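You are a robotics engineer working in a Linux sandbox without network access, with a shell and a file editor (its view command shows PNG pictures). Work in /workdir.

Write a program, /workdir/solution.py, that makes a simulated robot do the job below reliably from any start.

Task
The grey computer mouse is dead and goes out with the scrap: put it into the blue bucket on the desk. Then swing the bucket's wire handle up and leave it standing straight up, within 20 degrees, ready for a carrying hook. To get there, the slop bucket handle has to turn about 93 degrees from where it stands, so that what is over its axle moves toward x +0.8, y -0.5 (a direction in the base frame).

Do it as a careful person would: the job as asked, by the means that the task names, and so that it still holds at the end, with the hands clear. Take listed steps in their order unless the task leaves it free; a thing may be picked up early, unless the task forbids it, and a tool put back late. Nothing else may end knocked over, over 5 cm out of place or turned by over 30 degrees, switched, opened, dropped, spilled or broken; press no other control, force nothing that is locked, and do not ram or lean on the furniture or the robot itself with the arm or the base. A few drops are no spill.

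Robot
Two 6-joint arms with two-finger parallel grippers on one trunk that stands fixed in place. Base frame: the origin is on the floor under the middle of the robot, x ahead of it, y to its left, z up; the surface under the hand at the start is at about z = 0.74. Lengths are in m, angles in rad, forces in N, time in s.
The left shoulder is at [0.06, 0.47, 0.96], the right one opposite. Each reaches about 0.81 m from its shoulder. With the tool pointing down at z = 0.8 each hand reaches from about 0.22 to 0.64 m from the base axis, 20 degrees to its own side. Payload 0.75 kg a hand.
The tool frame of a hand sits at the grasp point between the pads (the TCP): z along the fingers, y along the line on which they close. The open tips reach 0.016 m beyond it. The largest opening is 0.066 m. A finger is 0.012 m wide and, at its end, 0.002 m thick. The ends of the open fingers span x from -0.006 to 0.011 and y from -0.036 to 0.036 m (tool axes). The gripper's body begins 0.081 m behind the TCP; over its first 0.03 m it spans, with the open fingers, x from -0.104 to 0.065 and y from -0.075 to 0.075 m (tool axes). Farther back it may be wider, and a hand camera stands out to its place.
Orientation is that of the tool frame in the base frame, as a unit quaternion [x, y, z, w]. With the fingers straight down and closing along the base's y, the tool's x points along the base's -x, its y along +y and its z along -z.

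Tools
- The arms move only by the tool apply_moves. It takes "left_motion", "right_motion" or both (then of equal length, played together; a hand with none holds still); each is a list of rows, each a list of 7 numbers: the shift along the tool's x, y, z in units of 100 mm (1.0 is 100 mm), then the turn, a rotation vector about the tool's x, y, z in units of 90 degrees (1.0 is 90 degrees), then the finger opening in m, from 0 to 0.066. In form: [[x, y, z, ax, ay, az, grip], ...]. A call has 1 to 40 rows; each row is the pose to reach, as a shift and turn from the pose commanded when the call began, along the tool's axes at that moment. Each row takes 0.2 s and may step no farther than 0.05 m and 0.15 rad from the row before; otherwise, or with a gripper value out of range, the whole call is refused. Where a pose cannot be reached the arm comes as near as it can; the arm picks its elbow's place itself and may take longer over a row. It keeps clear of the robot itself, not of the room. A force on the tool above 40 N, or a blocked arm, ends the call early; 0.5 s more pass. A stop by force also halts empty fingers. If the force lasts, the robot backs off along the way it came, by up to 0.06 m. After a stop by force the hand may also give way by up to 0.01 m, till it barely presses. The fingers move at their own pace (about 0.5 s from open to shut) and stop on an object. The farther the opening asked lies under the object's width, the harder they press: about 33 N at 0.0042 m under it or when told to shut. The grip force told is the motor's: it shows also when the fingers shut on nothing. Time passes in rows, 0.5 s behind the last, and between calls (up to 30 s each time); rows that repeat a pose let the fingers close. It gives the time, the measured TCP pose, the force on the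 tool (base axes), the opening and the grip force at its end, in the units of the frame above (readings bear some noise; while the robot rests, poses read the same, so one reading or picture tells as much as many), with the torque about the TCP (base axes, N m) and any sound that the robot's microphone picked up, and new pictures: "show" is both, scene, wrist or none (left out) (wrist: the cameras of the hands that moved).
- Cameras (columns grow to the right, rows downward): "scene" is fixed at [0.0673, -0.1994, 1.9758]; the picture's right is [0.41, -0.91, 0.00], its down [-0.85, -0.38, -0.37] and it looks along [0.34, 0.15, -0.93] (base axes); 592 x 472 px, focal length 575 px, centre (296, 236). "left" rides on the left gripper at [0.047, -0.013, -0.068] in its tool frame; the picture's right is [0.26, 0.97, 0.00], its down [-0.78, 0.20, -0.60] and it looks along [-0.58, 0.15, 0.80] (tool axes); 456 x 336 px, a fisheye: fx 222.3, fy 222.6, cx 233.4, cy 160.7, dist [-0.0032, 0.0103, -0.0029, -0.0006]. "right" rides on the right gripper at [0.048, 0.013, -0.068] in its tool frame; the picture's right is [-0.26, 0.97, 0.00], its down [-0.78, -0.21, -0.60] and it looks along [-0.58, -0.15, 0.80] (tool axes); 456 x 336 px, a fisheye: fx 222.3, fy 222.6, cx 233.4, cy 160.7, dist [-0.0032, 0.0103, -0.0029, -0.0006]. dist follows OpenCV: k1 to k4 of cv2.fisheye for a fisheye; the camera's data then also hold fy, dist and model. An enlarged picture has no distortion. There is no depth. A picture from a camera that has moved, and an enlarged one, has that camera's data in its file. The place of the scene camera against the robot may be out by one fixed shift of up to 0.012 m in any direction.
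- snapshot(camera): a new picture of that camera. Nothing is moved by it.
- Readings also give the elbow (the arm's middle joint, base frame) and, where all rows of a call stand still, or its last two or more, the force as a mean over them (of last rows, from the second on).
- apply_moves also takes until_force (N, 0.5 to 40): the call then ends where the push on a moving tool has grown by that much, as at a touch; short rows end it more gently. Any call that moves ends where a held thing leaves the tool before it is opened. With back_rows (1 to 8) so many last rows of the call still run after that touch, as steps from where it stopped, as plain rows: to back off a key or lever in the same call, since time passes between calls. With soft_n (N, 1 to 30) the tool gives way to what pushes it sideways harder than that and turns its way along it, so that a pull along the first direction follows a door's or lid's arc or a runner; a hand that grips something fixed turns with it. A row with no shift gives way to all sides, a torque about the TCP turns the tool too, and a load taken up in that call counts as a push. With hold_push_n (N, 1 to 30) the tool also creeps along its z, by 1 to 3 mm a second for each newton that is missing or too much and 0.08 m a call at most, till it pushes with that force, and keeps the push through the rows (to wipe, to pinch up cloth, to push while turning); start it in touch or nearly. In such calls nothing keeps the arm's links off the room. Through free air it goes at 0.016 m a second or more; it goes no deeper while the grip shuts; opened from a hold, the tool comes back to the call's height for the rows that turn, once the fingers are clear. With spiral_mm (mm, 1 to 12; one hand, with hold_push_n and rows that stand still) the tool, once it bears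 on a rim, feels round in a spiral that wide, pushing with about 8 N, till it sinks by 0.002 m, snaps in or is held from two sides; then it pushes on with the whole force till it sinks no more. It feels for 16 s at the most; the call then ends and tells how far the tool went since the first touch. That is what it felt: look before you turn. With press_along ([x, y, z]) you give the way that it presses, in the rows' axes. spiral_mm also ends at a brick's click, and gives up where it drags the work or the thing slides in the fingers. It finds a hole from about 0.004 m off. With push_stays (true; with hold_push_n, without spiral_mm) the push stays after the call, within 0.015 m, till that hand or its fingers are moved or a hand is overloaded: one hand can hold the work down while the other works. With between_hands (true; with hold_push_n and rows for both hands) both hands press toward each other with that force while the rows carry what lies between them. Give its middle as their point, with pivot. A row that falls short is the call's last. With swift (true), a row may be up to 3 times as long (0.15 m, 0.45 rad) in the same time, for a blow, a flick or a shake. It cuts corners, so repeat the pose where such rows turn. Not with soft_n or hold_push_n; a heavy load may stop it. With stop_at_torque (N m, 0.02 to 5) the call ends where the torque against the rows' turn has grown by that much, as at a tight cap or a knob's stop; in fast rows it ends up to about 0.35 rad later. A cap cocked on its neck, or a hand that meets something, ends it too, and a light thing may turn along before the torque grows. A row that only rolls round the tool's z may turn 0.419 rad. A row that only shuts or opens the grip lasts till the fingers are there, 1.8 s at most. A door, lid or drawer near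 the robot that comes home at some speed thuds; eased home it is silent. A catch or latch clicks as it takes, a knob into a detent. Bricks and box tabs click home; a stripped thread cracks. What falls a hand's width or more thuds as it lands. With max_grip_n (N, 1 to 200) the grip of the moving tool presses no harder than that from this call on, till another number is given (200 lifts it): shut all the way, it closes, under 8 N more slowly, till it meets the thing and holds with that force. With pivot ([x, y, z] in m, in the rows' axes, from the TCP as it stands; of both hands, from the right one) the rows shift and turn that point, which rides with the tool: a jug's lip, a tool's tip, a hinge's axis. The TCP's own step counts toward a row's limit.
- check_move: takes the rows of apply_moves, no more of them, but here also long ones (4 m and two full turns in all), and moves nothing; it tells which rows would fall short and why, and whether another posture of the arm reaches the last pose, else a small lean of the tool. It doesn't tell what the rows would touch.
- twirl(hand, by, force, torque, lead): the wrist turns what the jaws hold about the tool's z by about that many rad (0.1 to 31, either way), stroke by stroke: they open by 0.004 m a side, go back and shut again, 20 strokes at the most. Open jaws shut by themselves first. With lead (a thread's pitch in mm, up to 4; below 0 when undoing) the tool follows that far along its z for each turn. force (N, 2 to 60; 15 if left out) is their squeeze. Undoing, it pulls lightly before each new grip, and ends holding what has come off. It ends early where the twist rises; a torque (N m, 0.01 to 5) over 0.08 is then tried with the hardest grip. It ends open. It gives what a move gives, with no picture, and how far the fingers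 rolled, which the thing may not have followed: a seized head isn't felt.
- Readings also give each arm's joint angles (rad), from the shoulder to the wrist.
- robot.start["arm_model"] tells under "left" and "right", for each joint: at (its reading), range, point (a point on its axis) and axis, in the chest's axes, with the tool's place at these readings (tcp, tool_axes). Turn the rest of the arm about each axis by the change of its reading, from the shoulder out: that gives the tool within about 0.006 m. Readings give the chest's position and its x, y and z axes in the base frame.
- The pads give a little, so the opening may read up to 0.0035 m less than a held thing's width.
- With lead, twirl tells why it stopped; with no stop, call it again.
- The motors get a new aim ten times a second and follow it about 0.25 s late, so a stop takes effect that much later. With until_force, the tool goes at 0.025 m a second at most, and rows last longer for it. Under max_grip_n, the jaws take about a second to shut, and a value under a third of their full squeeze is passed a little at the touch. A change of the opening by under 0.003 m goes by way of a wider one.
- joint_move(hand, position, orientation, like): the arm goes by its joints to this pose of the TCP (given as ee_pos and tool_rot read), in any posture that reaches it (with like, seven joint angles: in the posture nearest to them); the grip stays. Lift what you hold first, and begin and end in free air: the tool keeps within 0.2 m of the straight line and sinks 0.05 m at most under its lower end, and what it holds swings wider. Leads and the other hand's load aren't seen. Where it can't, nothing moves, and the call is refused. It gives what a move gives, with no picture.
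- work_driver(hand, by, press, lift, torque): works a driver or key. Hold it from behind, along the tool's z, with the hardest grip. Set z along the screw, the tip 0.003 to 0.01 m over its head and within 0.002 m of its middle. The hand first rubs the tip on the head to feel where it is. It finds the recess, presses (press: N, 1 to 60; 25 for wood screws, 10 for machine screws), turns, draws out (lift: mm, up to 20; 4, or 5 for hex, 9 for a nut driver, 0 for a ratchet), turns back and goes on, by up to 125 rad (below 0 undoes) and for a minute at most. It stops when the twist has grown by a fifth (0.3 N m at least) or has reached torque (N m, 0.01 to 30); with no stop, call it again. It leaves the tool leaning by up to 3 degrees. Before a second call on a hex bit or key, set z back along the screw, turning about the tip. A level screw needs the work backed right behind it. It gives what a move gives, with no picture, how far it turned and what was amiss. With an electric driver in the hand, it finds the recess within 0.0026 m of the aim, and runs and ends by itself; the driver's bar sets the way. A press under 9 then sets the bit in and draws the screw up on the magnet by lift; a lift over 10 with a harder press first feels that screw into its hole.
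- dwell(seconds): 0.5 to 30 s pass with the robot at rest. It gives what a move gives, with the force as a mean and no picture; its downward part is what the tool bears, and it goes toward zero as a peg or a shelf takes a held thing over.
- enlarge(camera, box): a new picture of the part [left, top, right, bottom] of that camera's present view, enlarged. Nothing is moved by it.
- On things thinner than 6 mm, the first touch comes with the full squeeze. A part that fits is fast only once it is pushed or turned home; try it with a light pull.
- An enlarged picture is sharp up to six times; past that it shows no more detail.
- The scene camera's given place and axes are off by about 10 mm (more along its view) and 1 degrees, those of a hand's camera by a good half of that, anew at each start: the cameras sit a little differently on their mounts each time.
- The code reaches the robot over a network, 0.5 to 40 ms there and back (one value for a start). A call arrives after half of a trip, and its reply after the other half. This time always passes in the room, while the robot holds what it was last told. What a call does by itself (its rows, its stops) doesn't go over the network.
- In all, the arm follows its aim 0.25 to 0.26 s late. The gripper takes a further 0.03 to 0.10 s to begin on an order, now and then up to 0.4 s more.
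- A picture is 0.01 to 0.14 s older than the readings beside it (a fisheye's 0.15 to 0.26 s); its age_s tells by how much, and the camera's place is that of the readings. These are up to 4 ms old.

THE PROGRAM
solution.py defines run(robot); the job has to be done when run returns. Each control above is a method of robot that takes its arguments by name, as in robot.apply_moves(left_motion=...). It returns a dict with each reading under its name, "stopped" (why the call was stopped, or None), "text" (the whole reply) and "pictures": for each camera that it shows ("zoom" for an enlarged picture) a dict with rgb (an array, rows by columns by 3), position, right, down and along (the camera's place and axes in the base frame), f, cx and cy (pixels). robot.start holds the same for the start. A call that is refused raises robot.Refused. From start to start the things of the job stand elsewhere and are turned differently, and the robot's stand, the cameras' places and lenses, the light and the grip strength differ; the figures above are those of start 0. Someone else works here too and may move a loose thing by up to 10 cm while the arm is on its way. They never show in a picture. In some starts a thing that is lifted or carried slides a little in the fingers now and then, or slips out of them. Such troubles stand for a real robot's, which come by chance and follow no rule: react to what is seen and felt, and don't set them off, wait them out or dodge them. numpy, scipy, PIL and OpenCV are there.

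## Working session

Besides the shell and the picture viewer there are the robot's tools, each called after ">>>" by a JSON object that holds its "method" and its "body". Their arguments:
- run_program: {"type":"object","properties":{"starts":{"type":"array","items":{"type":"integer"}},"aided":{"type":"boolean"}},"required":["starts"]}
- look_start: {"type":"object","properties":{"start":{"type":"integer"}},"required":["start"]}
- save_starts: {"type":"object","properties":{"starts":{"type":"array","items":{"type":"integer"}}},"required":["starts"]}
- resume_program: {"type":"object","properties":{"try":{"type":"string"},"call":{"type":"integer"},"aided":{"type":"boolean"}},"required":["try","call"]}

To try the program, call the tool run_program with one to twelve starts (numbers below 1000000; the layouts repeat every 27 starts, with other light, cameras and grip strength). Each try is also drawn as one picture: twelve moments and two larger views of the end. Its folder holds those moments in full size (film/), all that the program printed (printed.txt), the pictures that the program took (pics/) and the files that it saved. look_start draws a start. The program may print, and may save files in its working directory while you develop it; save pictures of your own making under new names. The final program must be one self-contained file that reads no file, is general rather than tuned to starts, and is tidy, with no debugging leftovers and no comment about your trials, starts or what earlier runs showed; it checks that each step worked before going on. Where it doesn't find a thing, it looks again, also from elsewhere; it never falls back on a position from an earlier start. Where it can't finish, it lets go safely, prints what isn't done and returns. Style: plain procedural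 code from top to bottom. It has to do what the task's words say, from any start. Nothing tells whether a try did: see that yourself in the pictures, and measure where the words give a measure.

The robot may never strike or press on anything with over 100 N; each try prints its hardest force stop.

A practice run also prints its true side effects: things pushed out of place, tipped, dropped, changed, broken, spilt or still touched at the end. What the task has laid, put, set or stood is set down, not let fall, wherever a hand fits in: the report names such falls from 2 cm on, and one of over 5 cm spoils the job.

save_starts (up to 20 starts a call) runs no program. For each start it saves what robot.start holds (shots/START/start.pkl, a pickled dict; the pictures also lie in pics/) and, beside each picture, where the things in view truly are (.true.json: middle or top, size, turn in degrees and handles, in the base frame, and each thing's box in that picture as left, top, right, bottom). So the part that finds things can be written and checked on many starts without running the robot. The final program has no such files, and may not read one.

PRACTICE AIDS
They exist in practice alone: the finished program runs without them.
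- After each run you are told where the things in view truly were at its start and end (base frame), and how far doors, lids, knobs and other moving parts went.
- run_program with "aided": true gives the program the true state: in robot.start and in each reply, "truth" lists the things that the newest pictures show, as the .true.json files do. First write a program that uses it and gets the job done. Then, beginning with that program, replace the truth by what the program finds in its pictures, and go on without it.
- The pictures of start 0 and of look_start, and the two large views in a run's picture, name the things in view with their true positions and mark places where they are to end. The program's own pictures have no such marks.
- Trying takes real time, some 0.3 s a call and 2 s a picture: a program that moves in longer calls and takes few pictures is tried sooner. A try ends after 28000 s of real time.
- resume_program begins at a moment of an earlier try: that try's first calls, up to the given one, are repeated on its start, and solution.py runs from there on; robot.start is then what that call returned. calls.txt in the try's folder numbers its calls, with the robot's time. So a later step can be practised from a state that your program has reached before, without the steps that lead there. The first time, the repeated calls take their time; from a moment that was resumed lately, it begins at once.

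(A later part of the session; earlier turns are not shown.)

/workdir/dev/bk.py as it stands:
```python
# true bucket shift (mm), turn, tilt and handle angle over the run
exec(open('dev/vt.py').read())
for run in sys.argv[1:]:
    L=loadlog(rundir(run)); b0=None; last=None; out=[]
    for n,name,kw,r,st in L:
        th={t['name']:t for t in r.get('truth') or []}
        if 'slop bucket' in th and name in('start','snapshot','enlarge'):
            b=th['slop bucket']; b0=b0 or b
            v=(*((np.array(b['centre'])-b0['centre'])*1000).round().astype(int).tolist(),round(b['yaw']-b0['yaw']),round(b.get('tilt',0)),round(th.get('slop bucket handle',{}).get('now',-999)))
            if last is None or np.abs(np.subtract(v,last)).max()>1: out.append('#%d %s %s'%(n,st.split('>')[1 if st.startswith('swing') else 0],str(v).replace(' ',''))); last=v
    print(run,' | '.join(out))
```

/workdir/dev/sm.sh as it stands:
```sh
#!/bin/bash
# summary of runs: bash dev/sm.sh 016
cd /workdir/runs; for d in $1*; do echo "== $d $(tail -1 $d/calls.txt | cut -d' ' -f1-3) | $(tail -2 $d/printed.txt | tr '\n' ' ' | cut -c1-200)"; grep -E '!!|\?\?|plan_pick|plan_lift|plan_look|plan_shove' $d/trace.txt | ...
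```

```bash
cd /workdir && bash dev/sm.sh 026 2>&1 | head -150
```

```text
== 026_start69 131 193.3 s | The mouse lies in the bucket and the handle stands upright. 
 plan_pick right tilt -23 side -0.5 room 0.034 [ 0.396 -0.14 ] from [ 0.477 -0.338 -0.502]
 plan_pick left tilt 39 side -0.3 room 0.028 None from [ 0.4 -0.137 2.506]
 plan_lift 0.026 left [ 4 31 10 0] 4.7s
== 026_start70 127 190.0 s | The mouse lies in the bucket and the handle stands upright. 
 plan_pick right tilt -30 side -0.8 room 0.034 [ 0.406 -0.114] from [ 0.497 -0.32 -0.488]
 plan_pick left tilt 42 side -0.5 room 0.030 None from [ 0.412 -0.111 2.489]
 plan_lift 0.019 right [-13 30 -35 -1] 2.1s
== 026_start72 131 204.8 s | The mouse lies in the bucket and the handle stands upright. 
 plan_pick right tilt -46 side -0.8 room 0.014 [ 0.392 -0.147] from [ 0.555 -0.428 -0.476]
 plan_pick left tilt 43 side -0.6 room 0.020 None from [ 0.399 -0.144 2.616]
 plan_lift 0.024 left [-12 35 -38 181] 3.2s
== 026_start78 217 296.4 s | The mouse lies in the bucket and the handle stands upright. 
 plan_pick right tilt -46 side -0.7 room 0.014 [ 0.395 -0.065] from [ 0.565 -0.216 -0.493]
 plan_pick left tilt 14 side -0.1 room 0.034 None from [ 0.399 -0.061 1.773]
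#63 98.3 move_mouse>lay_in_bucket>over_bucket>hoist>follow l 11 [ 0.402 -0.025 0.936] F [ 4 -6 6] w 0.0 !! stopped in row 9 (left hand): the held thing left the tool
 plan_pick left tilt 4 side -0.2 room 0.031 None from [ 0.408 -0.033 1.672]
#109 154.7 move_mouse>lay_in_bucket>over_bucket>hoist>follow l 11 [0.422 0.018 0.908] F [-10 12 -1] w 0.0 !! stopped in row 10 (left hand): the held thing left the tool
 plan_pick left tilt -1 side -0.7 room 0.023 None from [ 0.415 -0.022 1.578]
 plan_lift 0.027 left [ -8 32 -14 0] 2.9s
== 026_start79 149 227.7 s | The mouse lies in the bucket and the handle stands upright. 
 plan_pick right tilt -17 side -0.1 room 0.034 [ 0.366 -0.198] from [ 0.48 -0.376 -0.492]
#30 46.2 move_mouse>set_down>travel>follow r 23 [ 0.479 -0.322 0.815] F [-1 0 1] w 0.0001 !! stopped in row 18 (right hand): the held thing left the tool
 ?? travel failed right [0.666 0.477 1.849 0.402 0.864 1.277]
 plan_pick right tilt -6 side -0.5 room 0.015 [ 0.357 -0.209] from [ 0.498 -0.32 -1.545]
 plan_pick left tilt 42 side -0.8 room 0.015 None from [ 0.362 -0.208 2.212]
 plan_lift 0.027 left [-8 33 6 -2] 4.0s
== 026_start81 130 205.6 s | The mouse lies in the bucket and the handle stands upright. 
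 plan_pick right tilt -27 side -0.1 room 0.034 [ 0.404 -0.149] from [ 0.496 -0.43 -0.496]
 s12 right mouse ?? MISS [0.26, 0.26, 0.25, 0.24, 'n180/180'] [ 0.496 -0.43 0.761 -0.495 0.008] err [ 0.008 -0.028 -0.001 -0.007 0.008] 0.6s
 plan_pick left tilt 40 side -0.2 room 0.023 None from [ 0.41 -0.14 2.61]
 plan_lift 0.024 left [ 6 38 13 0] 4.1s
 s52 left bucket ?? MISS [0.29, 0.29, 'n34/117'] [0.457 0.089 2.534] err [-0.003 -0.005 -0.066] 0.1s
== 026_start82 330 473.6 s | The mouse lies in the bucket and the handle stands upright. 
 plan_pick right tilt -44 side -0.6 room 0.018 [ 0.412 -0.155] from [ 0.546 -0.442 -0.491]
 plan_pick right tilt -44 side -0.7 room 0.019 [ 0.431 -0.161] from [ 0.55 -0.411 -0.469]
#54 84.5 move_mouse>pick>glide r 5 [ 0.57 -0.41 0.801] F [ 0 0 -1] w 0.0 !! stopped in row 5 (right hand): the held thing left the tool
 ?? glide failed right
 plan_pick right tilt -42 side -0.4 room 0.022 [ 0.419 -0.159] from [ 0.545 -0.408 -0.457]
 plan_pick left tilt 40 side -0.0 room 0.025 None from [ 0.422 -0.157 2.288]
 ?? travel failed left [-1.141 0.767 1.349 0.505 0.388 -0.694]
 plan_pick right tilt -18 side -0.5 room 0.034 [ 0.391 -0.179] from [ 0.416 -0.155 2.302]
 plan_pick left tilt 40 side -0.1 room 0.018 None from [ 0.394 -0.176 2.448]
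#164 253.5 move_mouse>pick>glide l 6 [ 0.358 -0.136 0.792] F [-6 20 1] w 0.0 !! stopped in row 6 (left hand): the held thing left the tool
 ?? glide failed left
 plan_pick left tilt 39 side -0.3 room 0.023 None from [ 0.387 -0.167 2.47 ]
#217 322.0 move_mouse>lay_in_bucket>over_bucket>hoist>follow l 10 [ 0.386 -0.167 0.883] F [1 0 0] w 0.0003 !! stopped in row 10 (left hand): the held thing left the tool
 plan_pick left tilt 26 side -0.3 room 0.027 None from [ 0.351 -0.15 2.377]
 plan_lift 0.024 right [-12 34 4 -1] 2.4s
== 026_start84 175 254.9 s | The mouse lies in the bucket and the handle stands upright. 
 plan_pick right tilt -42 side -0.2 room 0.022 [ 0.397 -0.135] from [ 0.527 -0.309 -0.486]
 plan_pick left tilt 38 side -0.1 room 0.031 None from [ 0.402 -0.136 2.29 ]
#69 108.5 move_mouse>pick>glide l 6 [ 0.365 -0.097 0.805] F [-3 9 2] w 0.0001 !! stopped in row 6 (left hand): the held thing left the tool
 ?? glide failed left
 plan_pick left tilt 36 side -0.7 room 0.033 None from [ 0.397 -0.127 2.301]
 plan_lift 0.026 left [ 12 26 19 180] 2.8s
== 026_start87 149 221.1 s | The mouse lies in the bucket and the handle stands upright. 
 plan_pick right tilt -47 side -0.1 room 0.012 [ 0.395 -0.152] from [ 0.563 -0.372 -0.488]
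#30 47.8 move_mouse>set_down>travel>follow r 30 [ 0.45 -0.288 0.822] F [6 5 1] w 0.0 !! stopped in row 24 (right hand): the held thing left the tool
 ?? travel failed right [0.512 0.806 1.425 0.76 1.376 0.837]
 plan_pick right tilt -5 side -0.7 room 0.034 [ 0.398 -0.163] from [ 0.483 -0.325 -2.869]
 plan_pick left tilt 41 side -0.9 room 0.025 None from [ 0.4 -0.158 2.373]
 plan_lift 0.023 right [-12 29 -8 -1] 2.3s
== 026_start88 196 284.1 s | The mouse lies in the bucket and the handle stands upright. 
 plan_pick right tilt -42 side -0.1 room 0.022 [ 0.412 -0.127] from [ 0.538 -0.354 -0.49 ]
#29 43.6 move_mouse>pick>glide r 6 [ 0.558 -0.371 0.795] F [-2 -1 -1] w 0.0001 !! stopped in row 6 (right hand): the held thing left the tool
 ?? glide failed right
 plan_pick right tilt -42 side -0.4 room 0.023 [ 0.398 -0.164] from [ 0.543 -0.359 -0.478]
 plan_pick left tilt 40 side -0.1 room 0.026 None from [ 0.405 -0.164 2.236]
#85 135.4 move_mouse>pick>glide l 6 [ 0.37 -0.117 0.797] F [ 0 -1 0] w 0.0001 !! stopped in row 6 (left hand): the held thing left the tool
 ?? glide failed left
 plan_pick left tilt 40 side -0.7 room 0.029 None from [ 0.396 -0.154 2.246]
 plan_lift 0.015 left [13 44 55 -2] 2.7s
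== 026_start89 197 324.1 s | The mouse lies in the bucket and the handle stands upright. 
 s4 scene handle ?? MISS [0.17, 0.16, 'n16/124'] [-0.052] err [0.] 0.1s
 s5 scene handle ?? MISS [0.24, 0.22, 0.15, 0.14, 'n22/124'] [-0.052] err [0.] 0.2s
 s7 scene handle ?? MISS [0.21, 0.17, 'n17/124'] [-0.052] err [0.] 0.1s
 s8 scene handle ?? MISS [0.33, 0.3, 0.24, 0.24, 'n37/124'] [-0.052] err [0.] 0.2s
 plan_lookout 0.055 left [0.66 0.255 0.977]
 s12 left handle ?? MISS [0.23, 0.23, 'n36/124'] [-0.052] err [0.] 0.1s
 s13 left handle ?? MISS [0.23, 0.23, 0.13, 0.0, 'n36/124'] [-0.052] err [0.] 0.1s
 plan_lookout 0.070 right [0.34 0.275 0.977]
 s17 right handle ?? MISS [0.29, 0.09, 0.03, 'n112/120'] [-0.052] err [0.] 0.1s
 s18 right handle ?? MISS [0.36, 0.3, 0.3, 0.28, 'n87/108'] [-0.052] err [0.] 0.2s
 plan_lookout 0.070 left [0.51 0.425 0.977]
 s20 left handle ?? MISS [0.27, 0.25, 0.25, 'n52/124'] [-0.052] err [0.] 0.1s
 s21 left handle ?? MISS [0.27, 0.27, 0.26, 0.26, 'n43/124'] [-0.052] err [0.] 0.2s
 plan_lookout 0.078 right [0.49 0.105 0.977]
 plan_pick right tilt -45 side -0.5 room 0.013 [ 0.365 -0.083] from [ 0.556 -0.196 -0.487]
 plan_pick left tilt 14 side -0.9 room 0.034 None from [ 0.369 -0.078 2.376]
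 s47 scene handle ?? MISS [0.2, 0.19, 'n20/124'] [-0.052] err [0.] 0.1s
 s48 scene handle ?? MISS [0.3, 0.27, 0.23, 0.23, 'n34/124'] [-0.052] err [0.] 0.2s
 plan_lift -0.014 left [63 31 50 0] 1.5s
 s56 left handle ?? MISS [0.36, 0.36, 0.35, 0.18, 'n41/124'] [-0.06] err [-0.007] 0.2s
 s57 left handle ?? MISS [0.37, 0.36, 0.33, 0.31, 'n58/124'] [-0.06] err [-0.007] 0.3s
 s62 scene handle ?? MISS [0.19, 0.12, 'n23/124'] [-0.052] err [0.] 0.1s
 s63 scene handle ?? MISS [0.24, 0.24, 0.21, 0.13, 'n36/124'] [-0.052] err [0.] 0.2s
 plan_lift -0.011 left [59 31 49 1] 1.5s
 s75 left handle ?? MISS [0.34, 0.33, 0.33, 0.33, 'n28/124'] [0.913] err [-0.339] 0.2s
 s79 scene handle ?? MISS [0.32, 0.3, 'n45/124'] [-0.052] err [0.] 0.1s
 plan_lift -0.005 left [47 51 43 -4] 1.6s
 s86 left handle ?? MISS [0.34, 0.33, 0.31, 'n30/124'] [-0.081] err [-0.029] 0.1s
 s95 left handle ?? MISS [0.28, 0.28, 0.15, 0.13, 'n22/120'] [1.336] err [-0.188] 0.1s
 s96 left handle ?? MISS [0.28, 0.09, 0.05, 0.0, 'n22/120'] [1.336] err [-0.188] 0.3s
 s100 left handle ?? MISS [0.3, 0.3, 0.13, 0.1, 'n22/118'] [1.524] err [-0.045] 0.2s
 s101 left handle ?? MISS [0.3, 0.13, 0.08, 0.0, 'n23/118'] [1.524] err [-0.045] 0.3s
== 026_start93 140 193.6 s | The mouse lies in the bucket and the handle stands upright. 
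 plan_pick left tilt -31 side -0.5 room 0.034 None from [ 0.461 0.02 -0.504]
 plan_pick left tilt -27 side -0.7 room 0.034 None from [ 0.452 0.023 -0.505]
 plan_lift 0.027 left [ 5 33 6 182] 2.8s
```

```bash
cd /workdir && wc -l dev/parts/*.py && cat dev/build.sh && ls dev && python3 dev/bk.py 26.89; python3 dev/bk.py 26.82
```

```text
  125 dev/parts/10_head.py
   61 dev/parts/20_room.py
  127 dev/parts/22_looks.py
  267 dev/parts/24_belief.py
  137 dev/parts/26_clear.py
  264 dev/parts/28_plan.py
  130 dev/parts/30_motion.py
  136 dev/parts/40_sight.py
  113 dev/parts/45_find.py
  301 dev/parts/50_job.py
 1661 total
cd /workdir; cat dev/parts/*.py dev/spy.py > solution.py; python -m pyflakes solution.py 2>/dev/null; python -c "import solution" && wc -l solution.py
ba.py
ba2.py
base.py
bk.py
build.sh
cal.pkl
calib.py
ed.py
errfit.py
feas.py
feas2.py
gr.py
gridv.py
lg.py
m1.png
m2.png
mkcal.py
mkset.py
mont.py
mouseset.pkl
mv.py
o2.py
ortho.py
p1.py
p2.py
p3.py
p4.py
p5.py
p6.py
p7.py
p8.py
p9.py
parts
parts_v1
parts_v2
parts_v3
parts_v4
seat.py
sm.sh
spy.py
summ.py
t1.py
t10.py
t11.py
t2.py
t3.py
t4.py
t4p.py
t5.py
t6.py
t7.py
t8.py
t9.py
truecams.pkl
tune_bucket.py
tune_finger.py
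tune_mouse.py
vt.py
x_drag.py
x_mic.py
26.89 #0  (0,0,0,0,0,93) | #124 scoop (-7,-3,0,3,0,93) | #147 scoop (-14,-4,1,7,0,61) | #150 sweep (-21,-6,0,10,0,37) | #153 sweep (-21,-6,0,10,0,18) | #156 survey (-21,-5,0,11,0,93) | #174 scoop (-25,-8,0,12,0,65) | #177 sweep (-28,-10,0,13,0,38) | #180 sweep (-28,-10,0,13,0,13) | #183 true_up (-28,-10,0,13,0,3) | #188 true_up (-28,-10,0,13,0,0)
26.82 #0  (0,0,0,0,0,93) | #94 move_mouse (-33,-43,0,5,0,93) | #311 scoop (-33,-42,0,5,0,73) | #314 sweep (-33,-41,0,5,0,44) | #317 sweep (-34,-44,0,6,0,13) | #320 true_up (-34,-44,0,6,0,3) | #323 true_up (-34,-44,0,6,0,1)
```

```bash
cd /workdir && cat dev/parts/10_head.py dev/parts/20_room.py dev/parts/22_looks.py
```

```text
"""Put the grey mouse into the blue bucket, then stand the bucket's handle upright.

Desk, bucket, handle and mouse are found by fitting their outlines to the pictures. Each fit also corrects what is
believed about the cameras and the arms' joints, so the hands can be guided to within a few millimetres. The mouse
is wider than the fingers open, so it is pinched by its buttons; if need be, one arm first lays it down within the
other's reach. The handle is scooped up with a fingertip and pushed along its arc between the open fingers.
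"""

from itertools import product

import cv2
import numpy as np
from scipy.spatial import ConvexHull
from scipy.spatial.transform import Rotation

UP = np.array([0.0, 0.0, 1.0])
OPEN = 0.066
HANDS = ("left", "right")


class Unfinished(Exception):
    """A step could not be done."""


# ---------------------------------------------------------------- geometry

def unit(v):
    v = np.asarray(v, float)
    return v / (np.linalg.norm(v, axis=-1, keepdims=True) + 1e-12)


def bearing(direction):
    return np.arctan2(direction[..., 1], direction[..., 0])


def heading(angle):
    """The level direction(s) of these bearings."""
    return np.stack([np.cos(angle), np.sin(angle), np.zeros_like(angle, float)], -1)


def turn(axis, angle):
    """Rotation matrices about x, y or z (axis 0, 1 or 2)."""
    i, j = (axis + 1) % 3, (axis + 2) % 3
    m = np.zeros(np.shape(angle) + (3, 3))
    m[..., axis, axis] = 1
    m[..., i, i] = m[..., j, j] = np.cos(angle)
    m[..., j, i] = np.sin(angle)
    m[..., i, j] = -m[..., j, i]
    return m


def spin(vector):
    return Rotation.from_rotvec(vector).as_matrix()


def rotvec(matrix):
    return Rotation.from_matrix(matrix).as_rotvec()


def tool_axes(along, closing):
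    """The tool's axes for fingers that point `along` and close as nearly along `closing` as they can."""
    z = unit(along)
    y = unit(closing - z * np.sum(z * closing, -1, keepdims=True))
    return np.stack([np.cross(y, z), y, np.broadcast_to(z, y.shape)], -1)


# ---------------------------------------------------------------- kinematics

SHOULDER = {"left": np.array([0.06, 0.47, 0.96]), "right": np.array([0.06, -0.47, 0.96])}
JOINT_SIGN = {"left": np.array([-1, 1, 1, -1, 1, -1]), "right": np.ones(6)}
JOINT_LOW = np.array([-3.054, -1.815, 0.3, -3.054, 0.1, -3.054])    # elbow and wrist are kept from stretching straight
JOINT_HIGH = np.array([3.054, 1.221, 3.106, 3.054, 2.199, 3.054])
FRICTION = np.array([0.003, 0.003, 0.006, 0.004, 0.004, 0.005])    # how far each moving joint trails its command
UPPER_ARM = np.array([0.05955, 0.0, 0.3])
FOREARM = 0.3
HAND = 0.19974
TOOL_IN_WRIST = turn(1, np.pi / 2)


def links(hand, q):
    """Origin and axes of upper arm, forearm, lower forearm, wrist and tool at the postures q."""
    upper = turn(2, q[..., 0]) @ turn(1, q[..., 1])
    fore = upper @ turn(1, q[..., 2] - np.pi / 2)
    lower = fore @ turn(0, q[..., 3])
    wrist = lower @ turn(1, q[..., 4])
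    tool = wrist @ turn(0, q[..., 5]) @ TOOL_IN_WRIST
    elbow = SHOULDER[hand] + upper @ UPPER_ARM
    centre = elbow + fore[..., 0] * FOREARM
    return [(np.broadcast_to(SHOULDER[hand], elbow.shape), upper), (elbow, fore), (centre, lower),
            (centre, wrist), (centre + tool[..., 2] * HAND, tool)]


def tool_pose(hand, q):
    return links(hand, q)[-1]


def posture(hand, position, axes):
    """Joint angles (elbow up, wrist bent) for tool poses; NaN where a pose is out of reach."""
    w = position - axes[..., 2] * HAND - SHOULDER[hand]
    a, d = np.linalg.norm(UPPER_ARM), np.linalg.norm(w, axis=-1)
    rise = np.arctan2(w[..., 2], np.hypot(w[..., 0], w[..., 1]))
    at_shoulder = np.arccos(np.clip((a * a + d * d - FOREARM ** 2) / (2 * a * d), -1, 1))
    dip = np.arccos(np.clip((FOREARM ** 2 + d * d - a * a) / (2 * FOREARM * d), -1, 1)) - rise
    waist = bearing(w)
    shoulder = np.arctan2(UPPER_ARM[2], UPPER_ARM[0]) - rise - at_shoulder
    m = np.swapaxes(turn(2, waist) @ turn(1, dip), -1, -2) @ axes @ TOOL_IN_WRIST.T
    q = np.stack([waist, shoulder, dip - shoulder + np.pi / 2, np.arctan2(m[..., 1, 0], -m[..., 2, 0]),
                  np.arccos(np.clip(m[..., 0, 0], -1, 1)), np.arctan2(m[..., 0, 1], m[..., 0, 2])], -1)
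    return np.where((d < a + FOREARM)[..., None], q, np.nan)


def joint_room(q):
    """How far (rad) the postures are from the nearest joint limit."""
    return np.nan_to_num(np.minimum(q - JOINT_LOW, JOINT_HIGH - q).min(-1), nan=-1.0)


def straight(hand, q, position, axes):
    """Postures that take the tool from posture q along a straight line to a pose."""
    p0, r0 = tool_pose(hand, q)
    twist = rotvec(axes @ r0.T)
    n = int(max(np.linalg.norm(position - p0) / 0.01, np.linalg.norm(twist) / 0.05)) + 1
    t = np.arange(1, n + 1)[:, None] / n
    return posture(hand, p0 + t * (position - p0), spin(t * twist) @ r0)


# ---------------------------------------------------------------- shapes of the room and the robot

DESK_TOP = 0.74
BEAM_FRONT, BEAM_TOP = 0.19, 0.835    # the beam that the arms stand on
RISER_FRONT = 0.597
# Furniture, measured from the desk's own origin, which is found in the scene picture: x, y and z ranges.
FURNITURE = np.array([
    [[RISER_FRONT, 1.2], [-0.75, 0.75], [0.815, 0.842]],
    [[0.66, 1.2], [-0.7, 0.11], [0.0, 0.87]],        # monitor foot
    [[0.65, 0.8], [0.4, 0.56], [0.0, 0.95]],         # mug
    [[0.57, 1.2], [-0.75, 0.75], [1.3, 2.0]],        # overhead shelf
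    [[0.5, 0.7], [-0.65, -0.35], [1.42, 1.48]],      # scanner flap
    [[0.345, 0.56], [0.385, 0.635], [0.0, 0.85]],    # computer
    [[0.19, 0.31], [0.385, 0.435], [0.0, 0.78]],     # card rack
    [[0.36, 1.0], [0.68, 1.0], [0.0, 1.05]],         # side frames
    [[0.36, 1.0], [-1.2, -0.68], [0.0, 1.05]],
    [[0.53, 1.0], [0.68, 1.0], [0.0, 2.0]],
    [[0.53, 1.0], [-1.0, -0.68], [0.0, 2.0]],
    [[0.47, 0.57], [-0.77, -0.6], [1.02, 1.23]],     # headphones
    [[0.335, 0.43], [-0.75, -0.64], [1.29, 1.37]],   # microphone
    [[0.36, 0.6], [-0.95, -0.72], [1.28, 1.7]],      # its mount and boom
])
SHELF_FRONT, SHELF_TOP = 0.6, 1.34
MONITOR_CENTRE, MONITOR_RADIUS, MONITOR_HALF = np.array([0.064, -0.232]), 0.72, 0.48
CUT_OUT = np.array([[0.298, 0.14], [0.291, 0.18], [0.275, 0.21], [0.25, 0.243], [0.21, 0.272], [0.19, 0.295]])

BUCKET_FLOOR, BUCKET_TOP, AXLE_HEIGHT = 0.747, 1.005, 0.985
FOOT_RADIUS, MOUTH_RADIUS, RIM_RADIUS, SPOUT_RADIUS = 0.102, 0.134, 0.139, 0.1485
WIRE_RADIUS, WIRE_THICK, GRIP_HALF, GRIP_THICK = 0.146, 0.002, 0.044, 0.0095
LYING, STANDING = np.radians([-3, 183]), np.radians([82, 86, 90, 94, 98])    # the lifts at which the handle can rest

PINCH = np.array([0.041, 0.0, 0.022])     # where the pads meet the mouse's button block, in the mouse's axes
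PAD = 0.003                               # how far beyond the TCP the pads take it
MOUSE_BALLS = np.array([[x, y, 0.018, 0.018] for x, y in
                        [(-0.042, 0.0), (-0.02, -0.022), (-0.02, 0.013), (0.01, -0.018), (0.01, 0.013), (0.042, 0.0)]])
LINK_BALLS = [
    np.array([[0, 0, z, 0.04] for z in (0.12, 0.18, 0.24, 0.3)] + [[0.06, 0, 0.3, 0.045]]),
    np.array([[0.04, 0, 0, 0.034], [0.075, 0, 0, 0.03]] + [[x, 0, 0, 0.021] for x in (0.1, 0.125, 0.15, 0.175)]),
    np.array([[x, y, 0, 0.026] for x in (-0.095, -0.07, -0.045) for y in (-0.01, 0.01)]),
    np.array([[x, 0, 0, 0.034] for x in (-0.005, 0.025, 0.055)]),
    np.array([[0, 0, -0.12, 0.03], [-0.045, 0, -0.12, 0.018]]
             + [[0, y, -0.093, 0.022] for y in (-0.06, -0.03, 0, 0.03, 0.06)]
             + [[x, y, z, r] for x, z, r in ((0.053, -0.077, 0.015), (-0.09, -0.103, 0.021), (-0.07, -0.112, 0.021))
                for y in (-0.01, 0.01)]),
]
FINGER_BALLS = np.array([[-0.002, 0.009, -0.028, 0.013], [-0.015, 0.012, -0.055, 0.017], [0.006, 0.012, -0.055, 0.017],
                         [0.002, 0.002, 0.011, 0.005], [0.0, 0.005, -0.006, 0.009]])
LINK_ENDS = np.cumsum([len(balls) for balls in LINK_BALLS])


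def arm_balls(hand, q, opening=OPEN, load=None):
    """Centres and radii of balls that fill the arm, its fingers and a held mouse at the postures q."""
    finger = FINGER_BALLS + [0, opening / 2, 0, 0]
    on_tool = [LINK_BALLS[4], finger, finger * [1, -1, 1, 1]]
    if load is not None:
        on_tool.append(np.column_stack([load[0] + MOUSE_BALLS[:, :3] @ load[1].T, MOUSE_BALLS[:, 3]]))
    balls = LINK_BALLS[:4] + [np.vstack(on_tool)]
    centres = [p[..., None, :] + b[:, :3] @ np.swapaxes(r, -1, -2) for (p, r), b in zip(links(hand, q), balls)]
    return np.concatenate(centres, -2), np.concatenate(balls)[:, 3]


# ---------------------------------------------------------------- how things look

def solid(points, shade, against=0):
    """A convex part. `against` is 1 if it is lighter than any background, -1 if darker, else 0."""
    hull = ConvexHull(points)
    edges = [(i, j, *np.delete(corners, k)) for i, corners in enumerate(hull.simplices)
             for k, j in enumerate(hull.neighbors[i]) if i < j]
    edges = np.array(edges)
    return {"faces": np.unique(hull.equations.round(5), axis=0), "sides": hull.equations[edges[:, :2]],
            "ends": hull.points[edges[:, 2:]], "middle": hull.points.mean(0), "shade": shade, "against": against}


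def ring(a, b, z, count=24, centre=(0.0, 0.0)):
    return heading(np.arange(count) * 2 * np.pi / count) * [a, b, 0] + [*centre, z]


def dome(centre, a, b, c):
    return np.vstack([ring(a * np.cos(t), b * np.cos(t), centre[2] + c * np.sin(t), 20, centre[:2])
                      for t in np.linspace(0, 1.4, 6)])


def prism(profile, y0, y1):
    return np.array([[x, y, z] for x, z in profile for y in (y0, y1)])


def strokes(corners, z):
    corners = np.column_stack([corners, np.full(len(corners), z)])
    return np.stack([corners[:-1], corners[1:]], 1)


BUTTON = [(0.002, 0.0305), (-0.0012, 0.0363), (0.02, 0.0348), (0.028, 0.0327), (0.0555, 0.019), (0.057, 0.0155), (0.0535, 0.0142)]
MOUSE_PARTS = [
    solid(np.vstack([ring(0.0582, 0.0313, z, 20, (-0.003, 0.0)) for z in (0.001, 0.0055)]), 0),
    solid(dome((-0.003, 0.0, 0.0057), 0.057, 0.03, 0.031), 2),
    solid(dome((-0.0117, -0.0153, 0.0025), 0.037, 0.024, 0.0215), 1),
    solid(prism(BUTTON, 0.0036, 0.0205), 3),
    solid(prism(BUTTON, -0.0036, -0.0205), 3),
    solid(prism(ring(0.006, 0.006, 0, 10, (0.0265, 0.0298))[:, :2], -0.0032, 0.0032), 0, -1),
]
MOUSE_SKIN = np.unique(np.vstack([part["ends"][:, 0] for part in MOUSE_PARTS]), axis=0)
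BUCKET_PARTS = [
    solid(np.vstack([ring(FOOT_RADIUS, FOOT_RADIUS, DESK_TOP, 36), ring(MOUTH_RADIUS, MOUTH_RADIUS, BUCKET_TOP - 0.006, 36)]), 1, 1),
    solid(np.vstack([np.vstack([ring(RIM_RADIUS, RIM_RADIUS, z, 48), ring(0.045, 0.045, z, 24, (0.045 - SPOUT_RADIUS, 0))])
                     for z in (BUCKET_TOP - 0.01, BUCKET_TOP - 0.002)]), 1, 1),
]
GRIP_PARTS = [solid(prism(ring(GRIP_THICK, GRIP_THICK, 0, 12, (WIRE_RADIUS, 0))[:, :2], -GRIP_HALF, GRIP_HALF), 1, 1)]
WIRE = strokes(WIRE_RADIUS * heading(np.linspace(-1.5, 1.5, 41))[:, :2], 0.0)
FINGER_TIP = np.array([[x, y, z] for x, z in ((0.008, 0.0138), (-0.003, 0.0166)) for y in (-0.0004, 0.0002)]
                      + [[x, y, -0.033] for x in (0.0188, -0.0147) for y in (0.002, 0.018)])
FINGER_ROOT = np.array([[x, y, z] for x, z in ((0.019, -0.03), (-0.014, -0.03), (0.026, -0.05), (0.022, -0.075), (-0.034, -0.075))
                        for y in (0.002, 0.026)])
DESK_LINES = np.vstack([
    strokes(np.vstack([CUT_OUT[::-1] * [1, -1], CUT_OUT]), DESK_TOP),
    strokes([(0.77, -0.063), (0.684, 0.098), (0.665, 0.091), (0.798, -0.231), (0.665, -0.555), (0.684, -0.561), (0.77, -0.401)], 0.845),
    strokes(ring(0.032, 0.032, 0, 16, (0.238, -0.62))[:, :2], DESK_TOP),
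    *[strokes(np.array([(0.172, 0.64), (0.188, 0.678), (0.23, 0.695), (0.55, 0.695)]) * [1, side], DESK_TOP) for side in (1, -1)],
    strokes([(0.19, 0.39), (0.307, 0.39), (0.307, 0.432), (0.19, 0.432)], 0.748),
])
# The size (m) of the details by which each thing is told.
GRAIN = {"mouse": 0.002, "bucket": 0.005, "handle": 0.003, "desk": 0.006, "left": 0.0008, "right": 0.0008}
# A thing that shows less of its outline than this counts for less.
IN_VIEW = {"mouse": 0.7, "bucket": 0.5, "handle": 0.5, "desk": 0.5, "left": 0.5, "right": 0.5}


def finger_parts(points, width):
    return [solid((points + [0, width / 2, 0]) * [1, side, 1], 0) for side in (1, -1)]


def parts_of(world, thing):
    if thing in HANDS:
        return finger_parts(FINGER_TIP, world[thing]["width"])
    return {"mouse": MOUSE_PARTS, "bucket": BUCKET_PARTS, "handle": GRIP_PARTS, "desk": []}[thing]


def crossing(part, points, eye, margin=0.0):
    """Where the lines from the points (0) to the eye (1) enter and leave a part; NaN if they miss it."""
    normals, offsets = part["faces"][:, :3], part["faces"][:, 3] - margin
    rate = (eye - points) @ normals.T + 1e-12
    at = -(points @ normals.T + offsets) / rate
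    enter, leave = np.where(rate < 0, at, -np.inf).max(1), np.where(rate > 0, at, np.inf).min(1)
    return np.where(enter < leave, [enter, leave], np.nan)


def past_bucket(points, eye):
    """Which points, given in the bucket's frame, are neither hidden by it nor in line with its rim."""
    enter = np.array([crossing(part, points, eye)[0] for part in BUCKET_PARTS])
    level = points + (eye - points) * (BUCKET_TOP - 0.003 - points[:, 2:]) / (eye[2] - points[:, 2:] + 1e-9)
    off_rim = np.hypot(level[:, 0], level[:, 1]) - MOUTH_RADIUS
    inside = (np.hypot(points[:, 0], points[:, 1]) < FOOT_RADIUS) & (points[:, 2] < AXLE_HEIGHT)
    return np.where(inside, off_rim < 0, ~np.any((enter > 0) & (enter < 1), 0)) & (np.abs(off_rim) > 0.007)


def dotted(ends, spacing):
    """Points at even spacing on these strokes, and the strokes' directions there."""
    along = ends[:, 1] - ends[:, 0]
    run = np.r_[0, np.cumsum(np.linalg.norm(along, axis=1))]
    marks = np.arange(spacing / 2, run[-1], spacing)
    k = np.searchsorted(run, marks) - 1
    return ends[k, 0] + unit(along[k]) * (marks - run[k])[:, None], unit(along[k])


def silhouette(parts, eye, spacing):
    """Rows of point, direction and contrast (1: lighter inside, -1: darker, 0: either) on the parts' visible outlines."""
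    rows = []
    for part in parts:
        facing = part["sides"] @ np.r_[eye, 1] > 0
        points, along = dotted(part["ends"][facing[:, 0] != facing[:, 1]], spacing)
        along *= np.sign(np.sum(np.cross(along, points - eye) * (points - part["middle"]), 1))[:, None]
        contrast, depth, shown = np.full(len(points), part["against"]), np.full(len(points), -np.inf), np.ones(len(points), bool)
        for other in parts:
            if other is not part:
                leave = crossing(other, points, eye)[1]
                nearer = leave > depth
                depth[nearer], contrast[nearer] = leave[nearer], np.sign(part["shade"] - other["shade"])
                shown[nearer] = part["shade"] != other["shade"]
        rows.append(np.column_stack([points, along, contrast])[shown & (depth < 0)])
    return np.vstack(rows)


def wire_outline(eye, spacing):
    points, along = dotted(WIRE[np.abs(WIRE[:, :, 1]).min(1) > GRIP_HALF], 2 * spacing)
    shown = ~(crossing(GRIP_PARTS[0], points, eye, WIRE_THICK)[1] > 0)
    points, along = points[shown], along[shown]
    aside = WIRE_THICK * unit(np.cross(along, points - eye))
    return np.vstack([np.column_stack([points + side * aside, side * along, np.zeros(len(points))]) for side in (1, -1)])
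```

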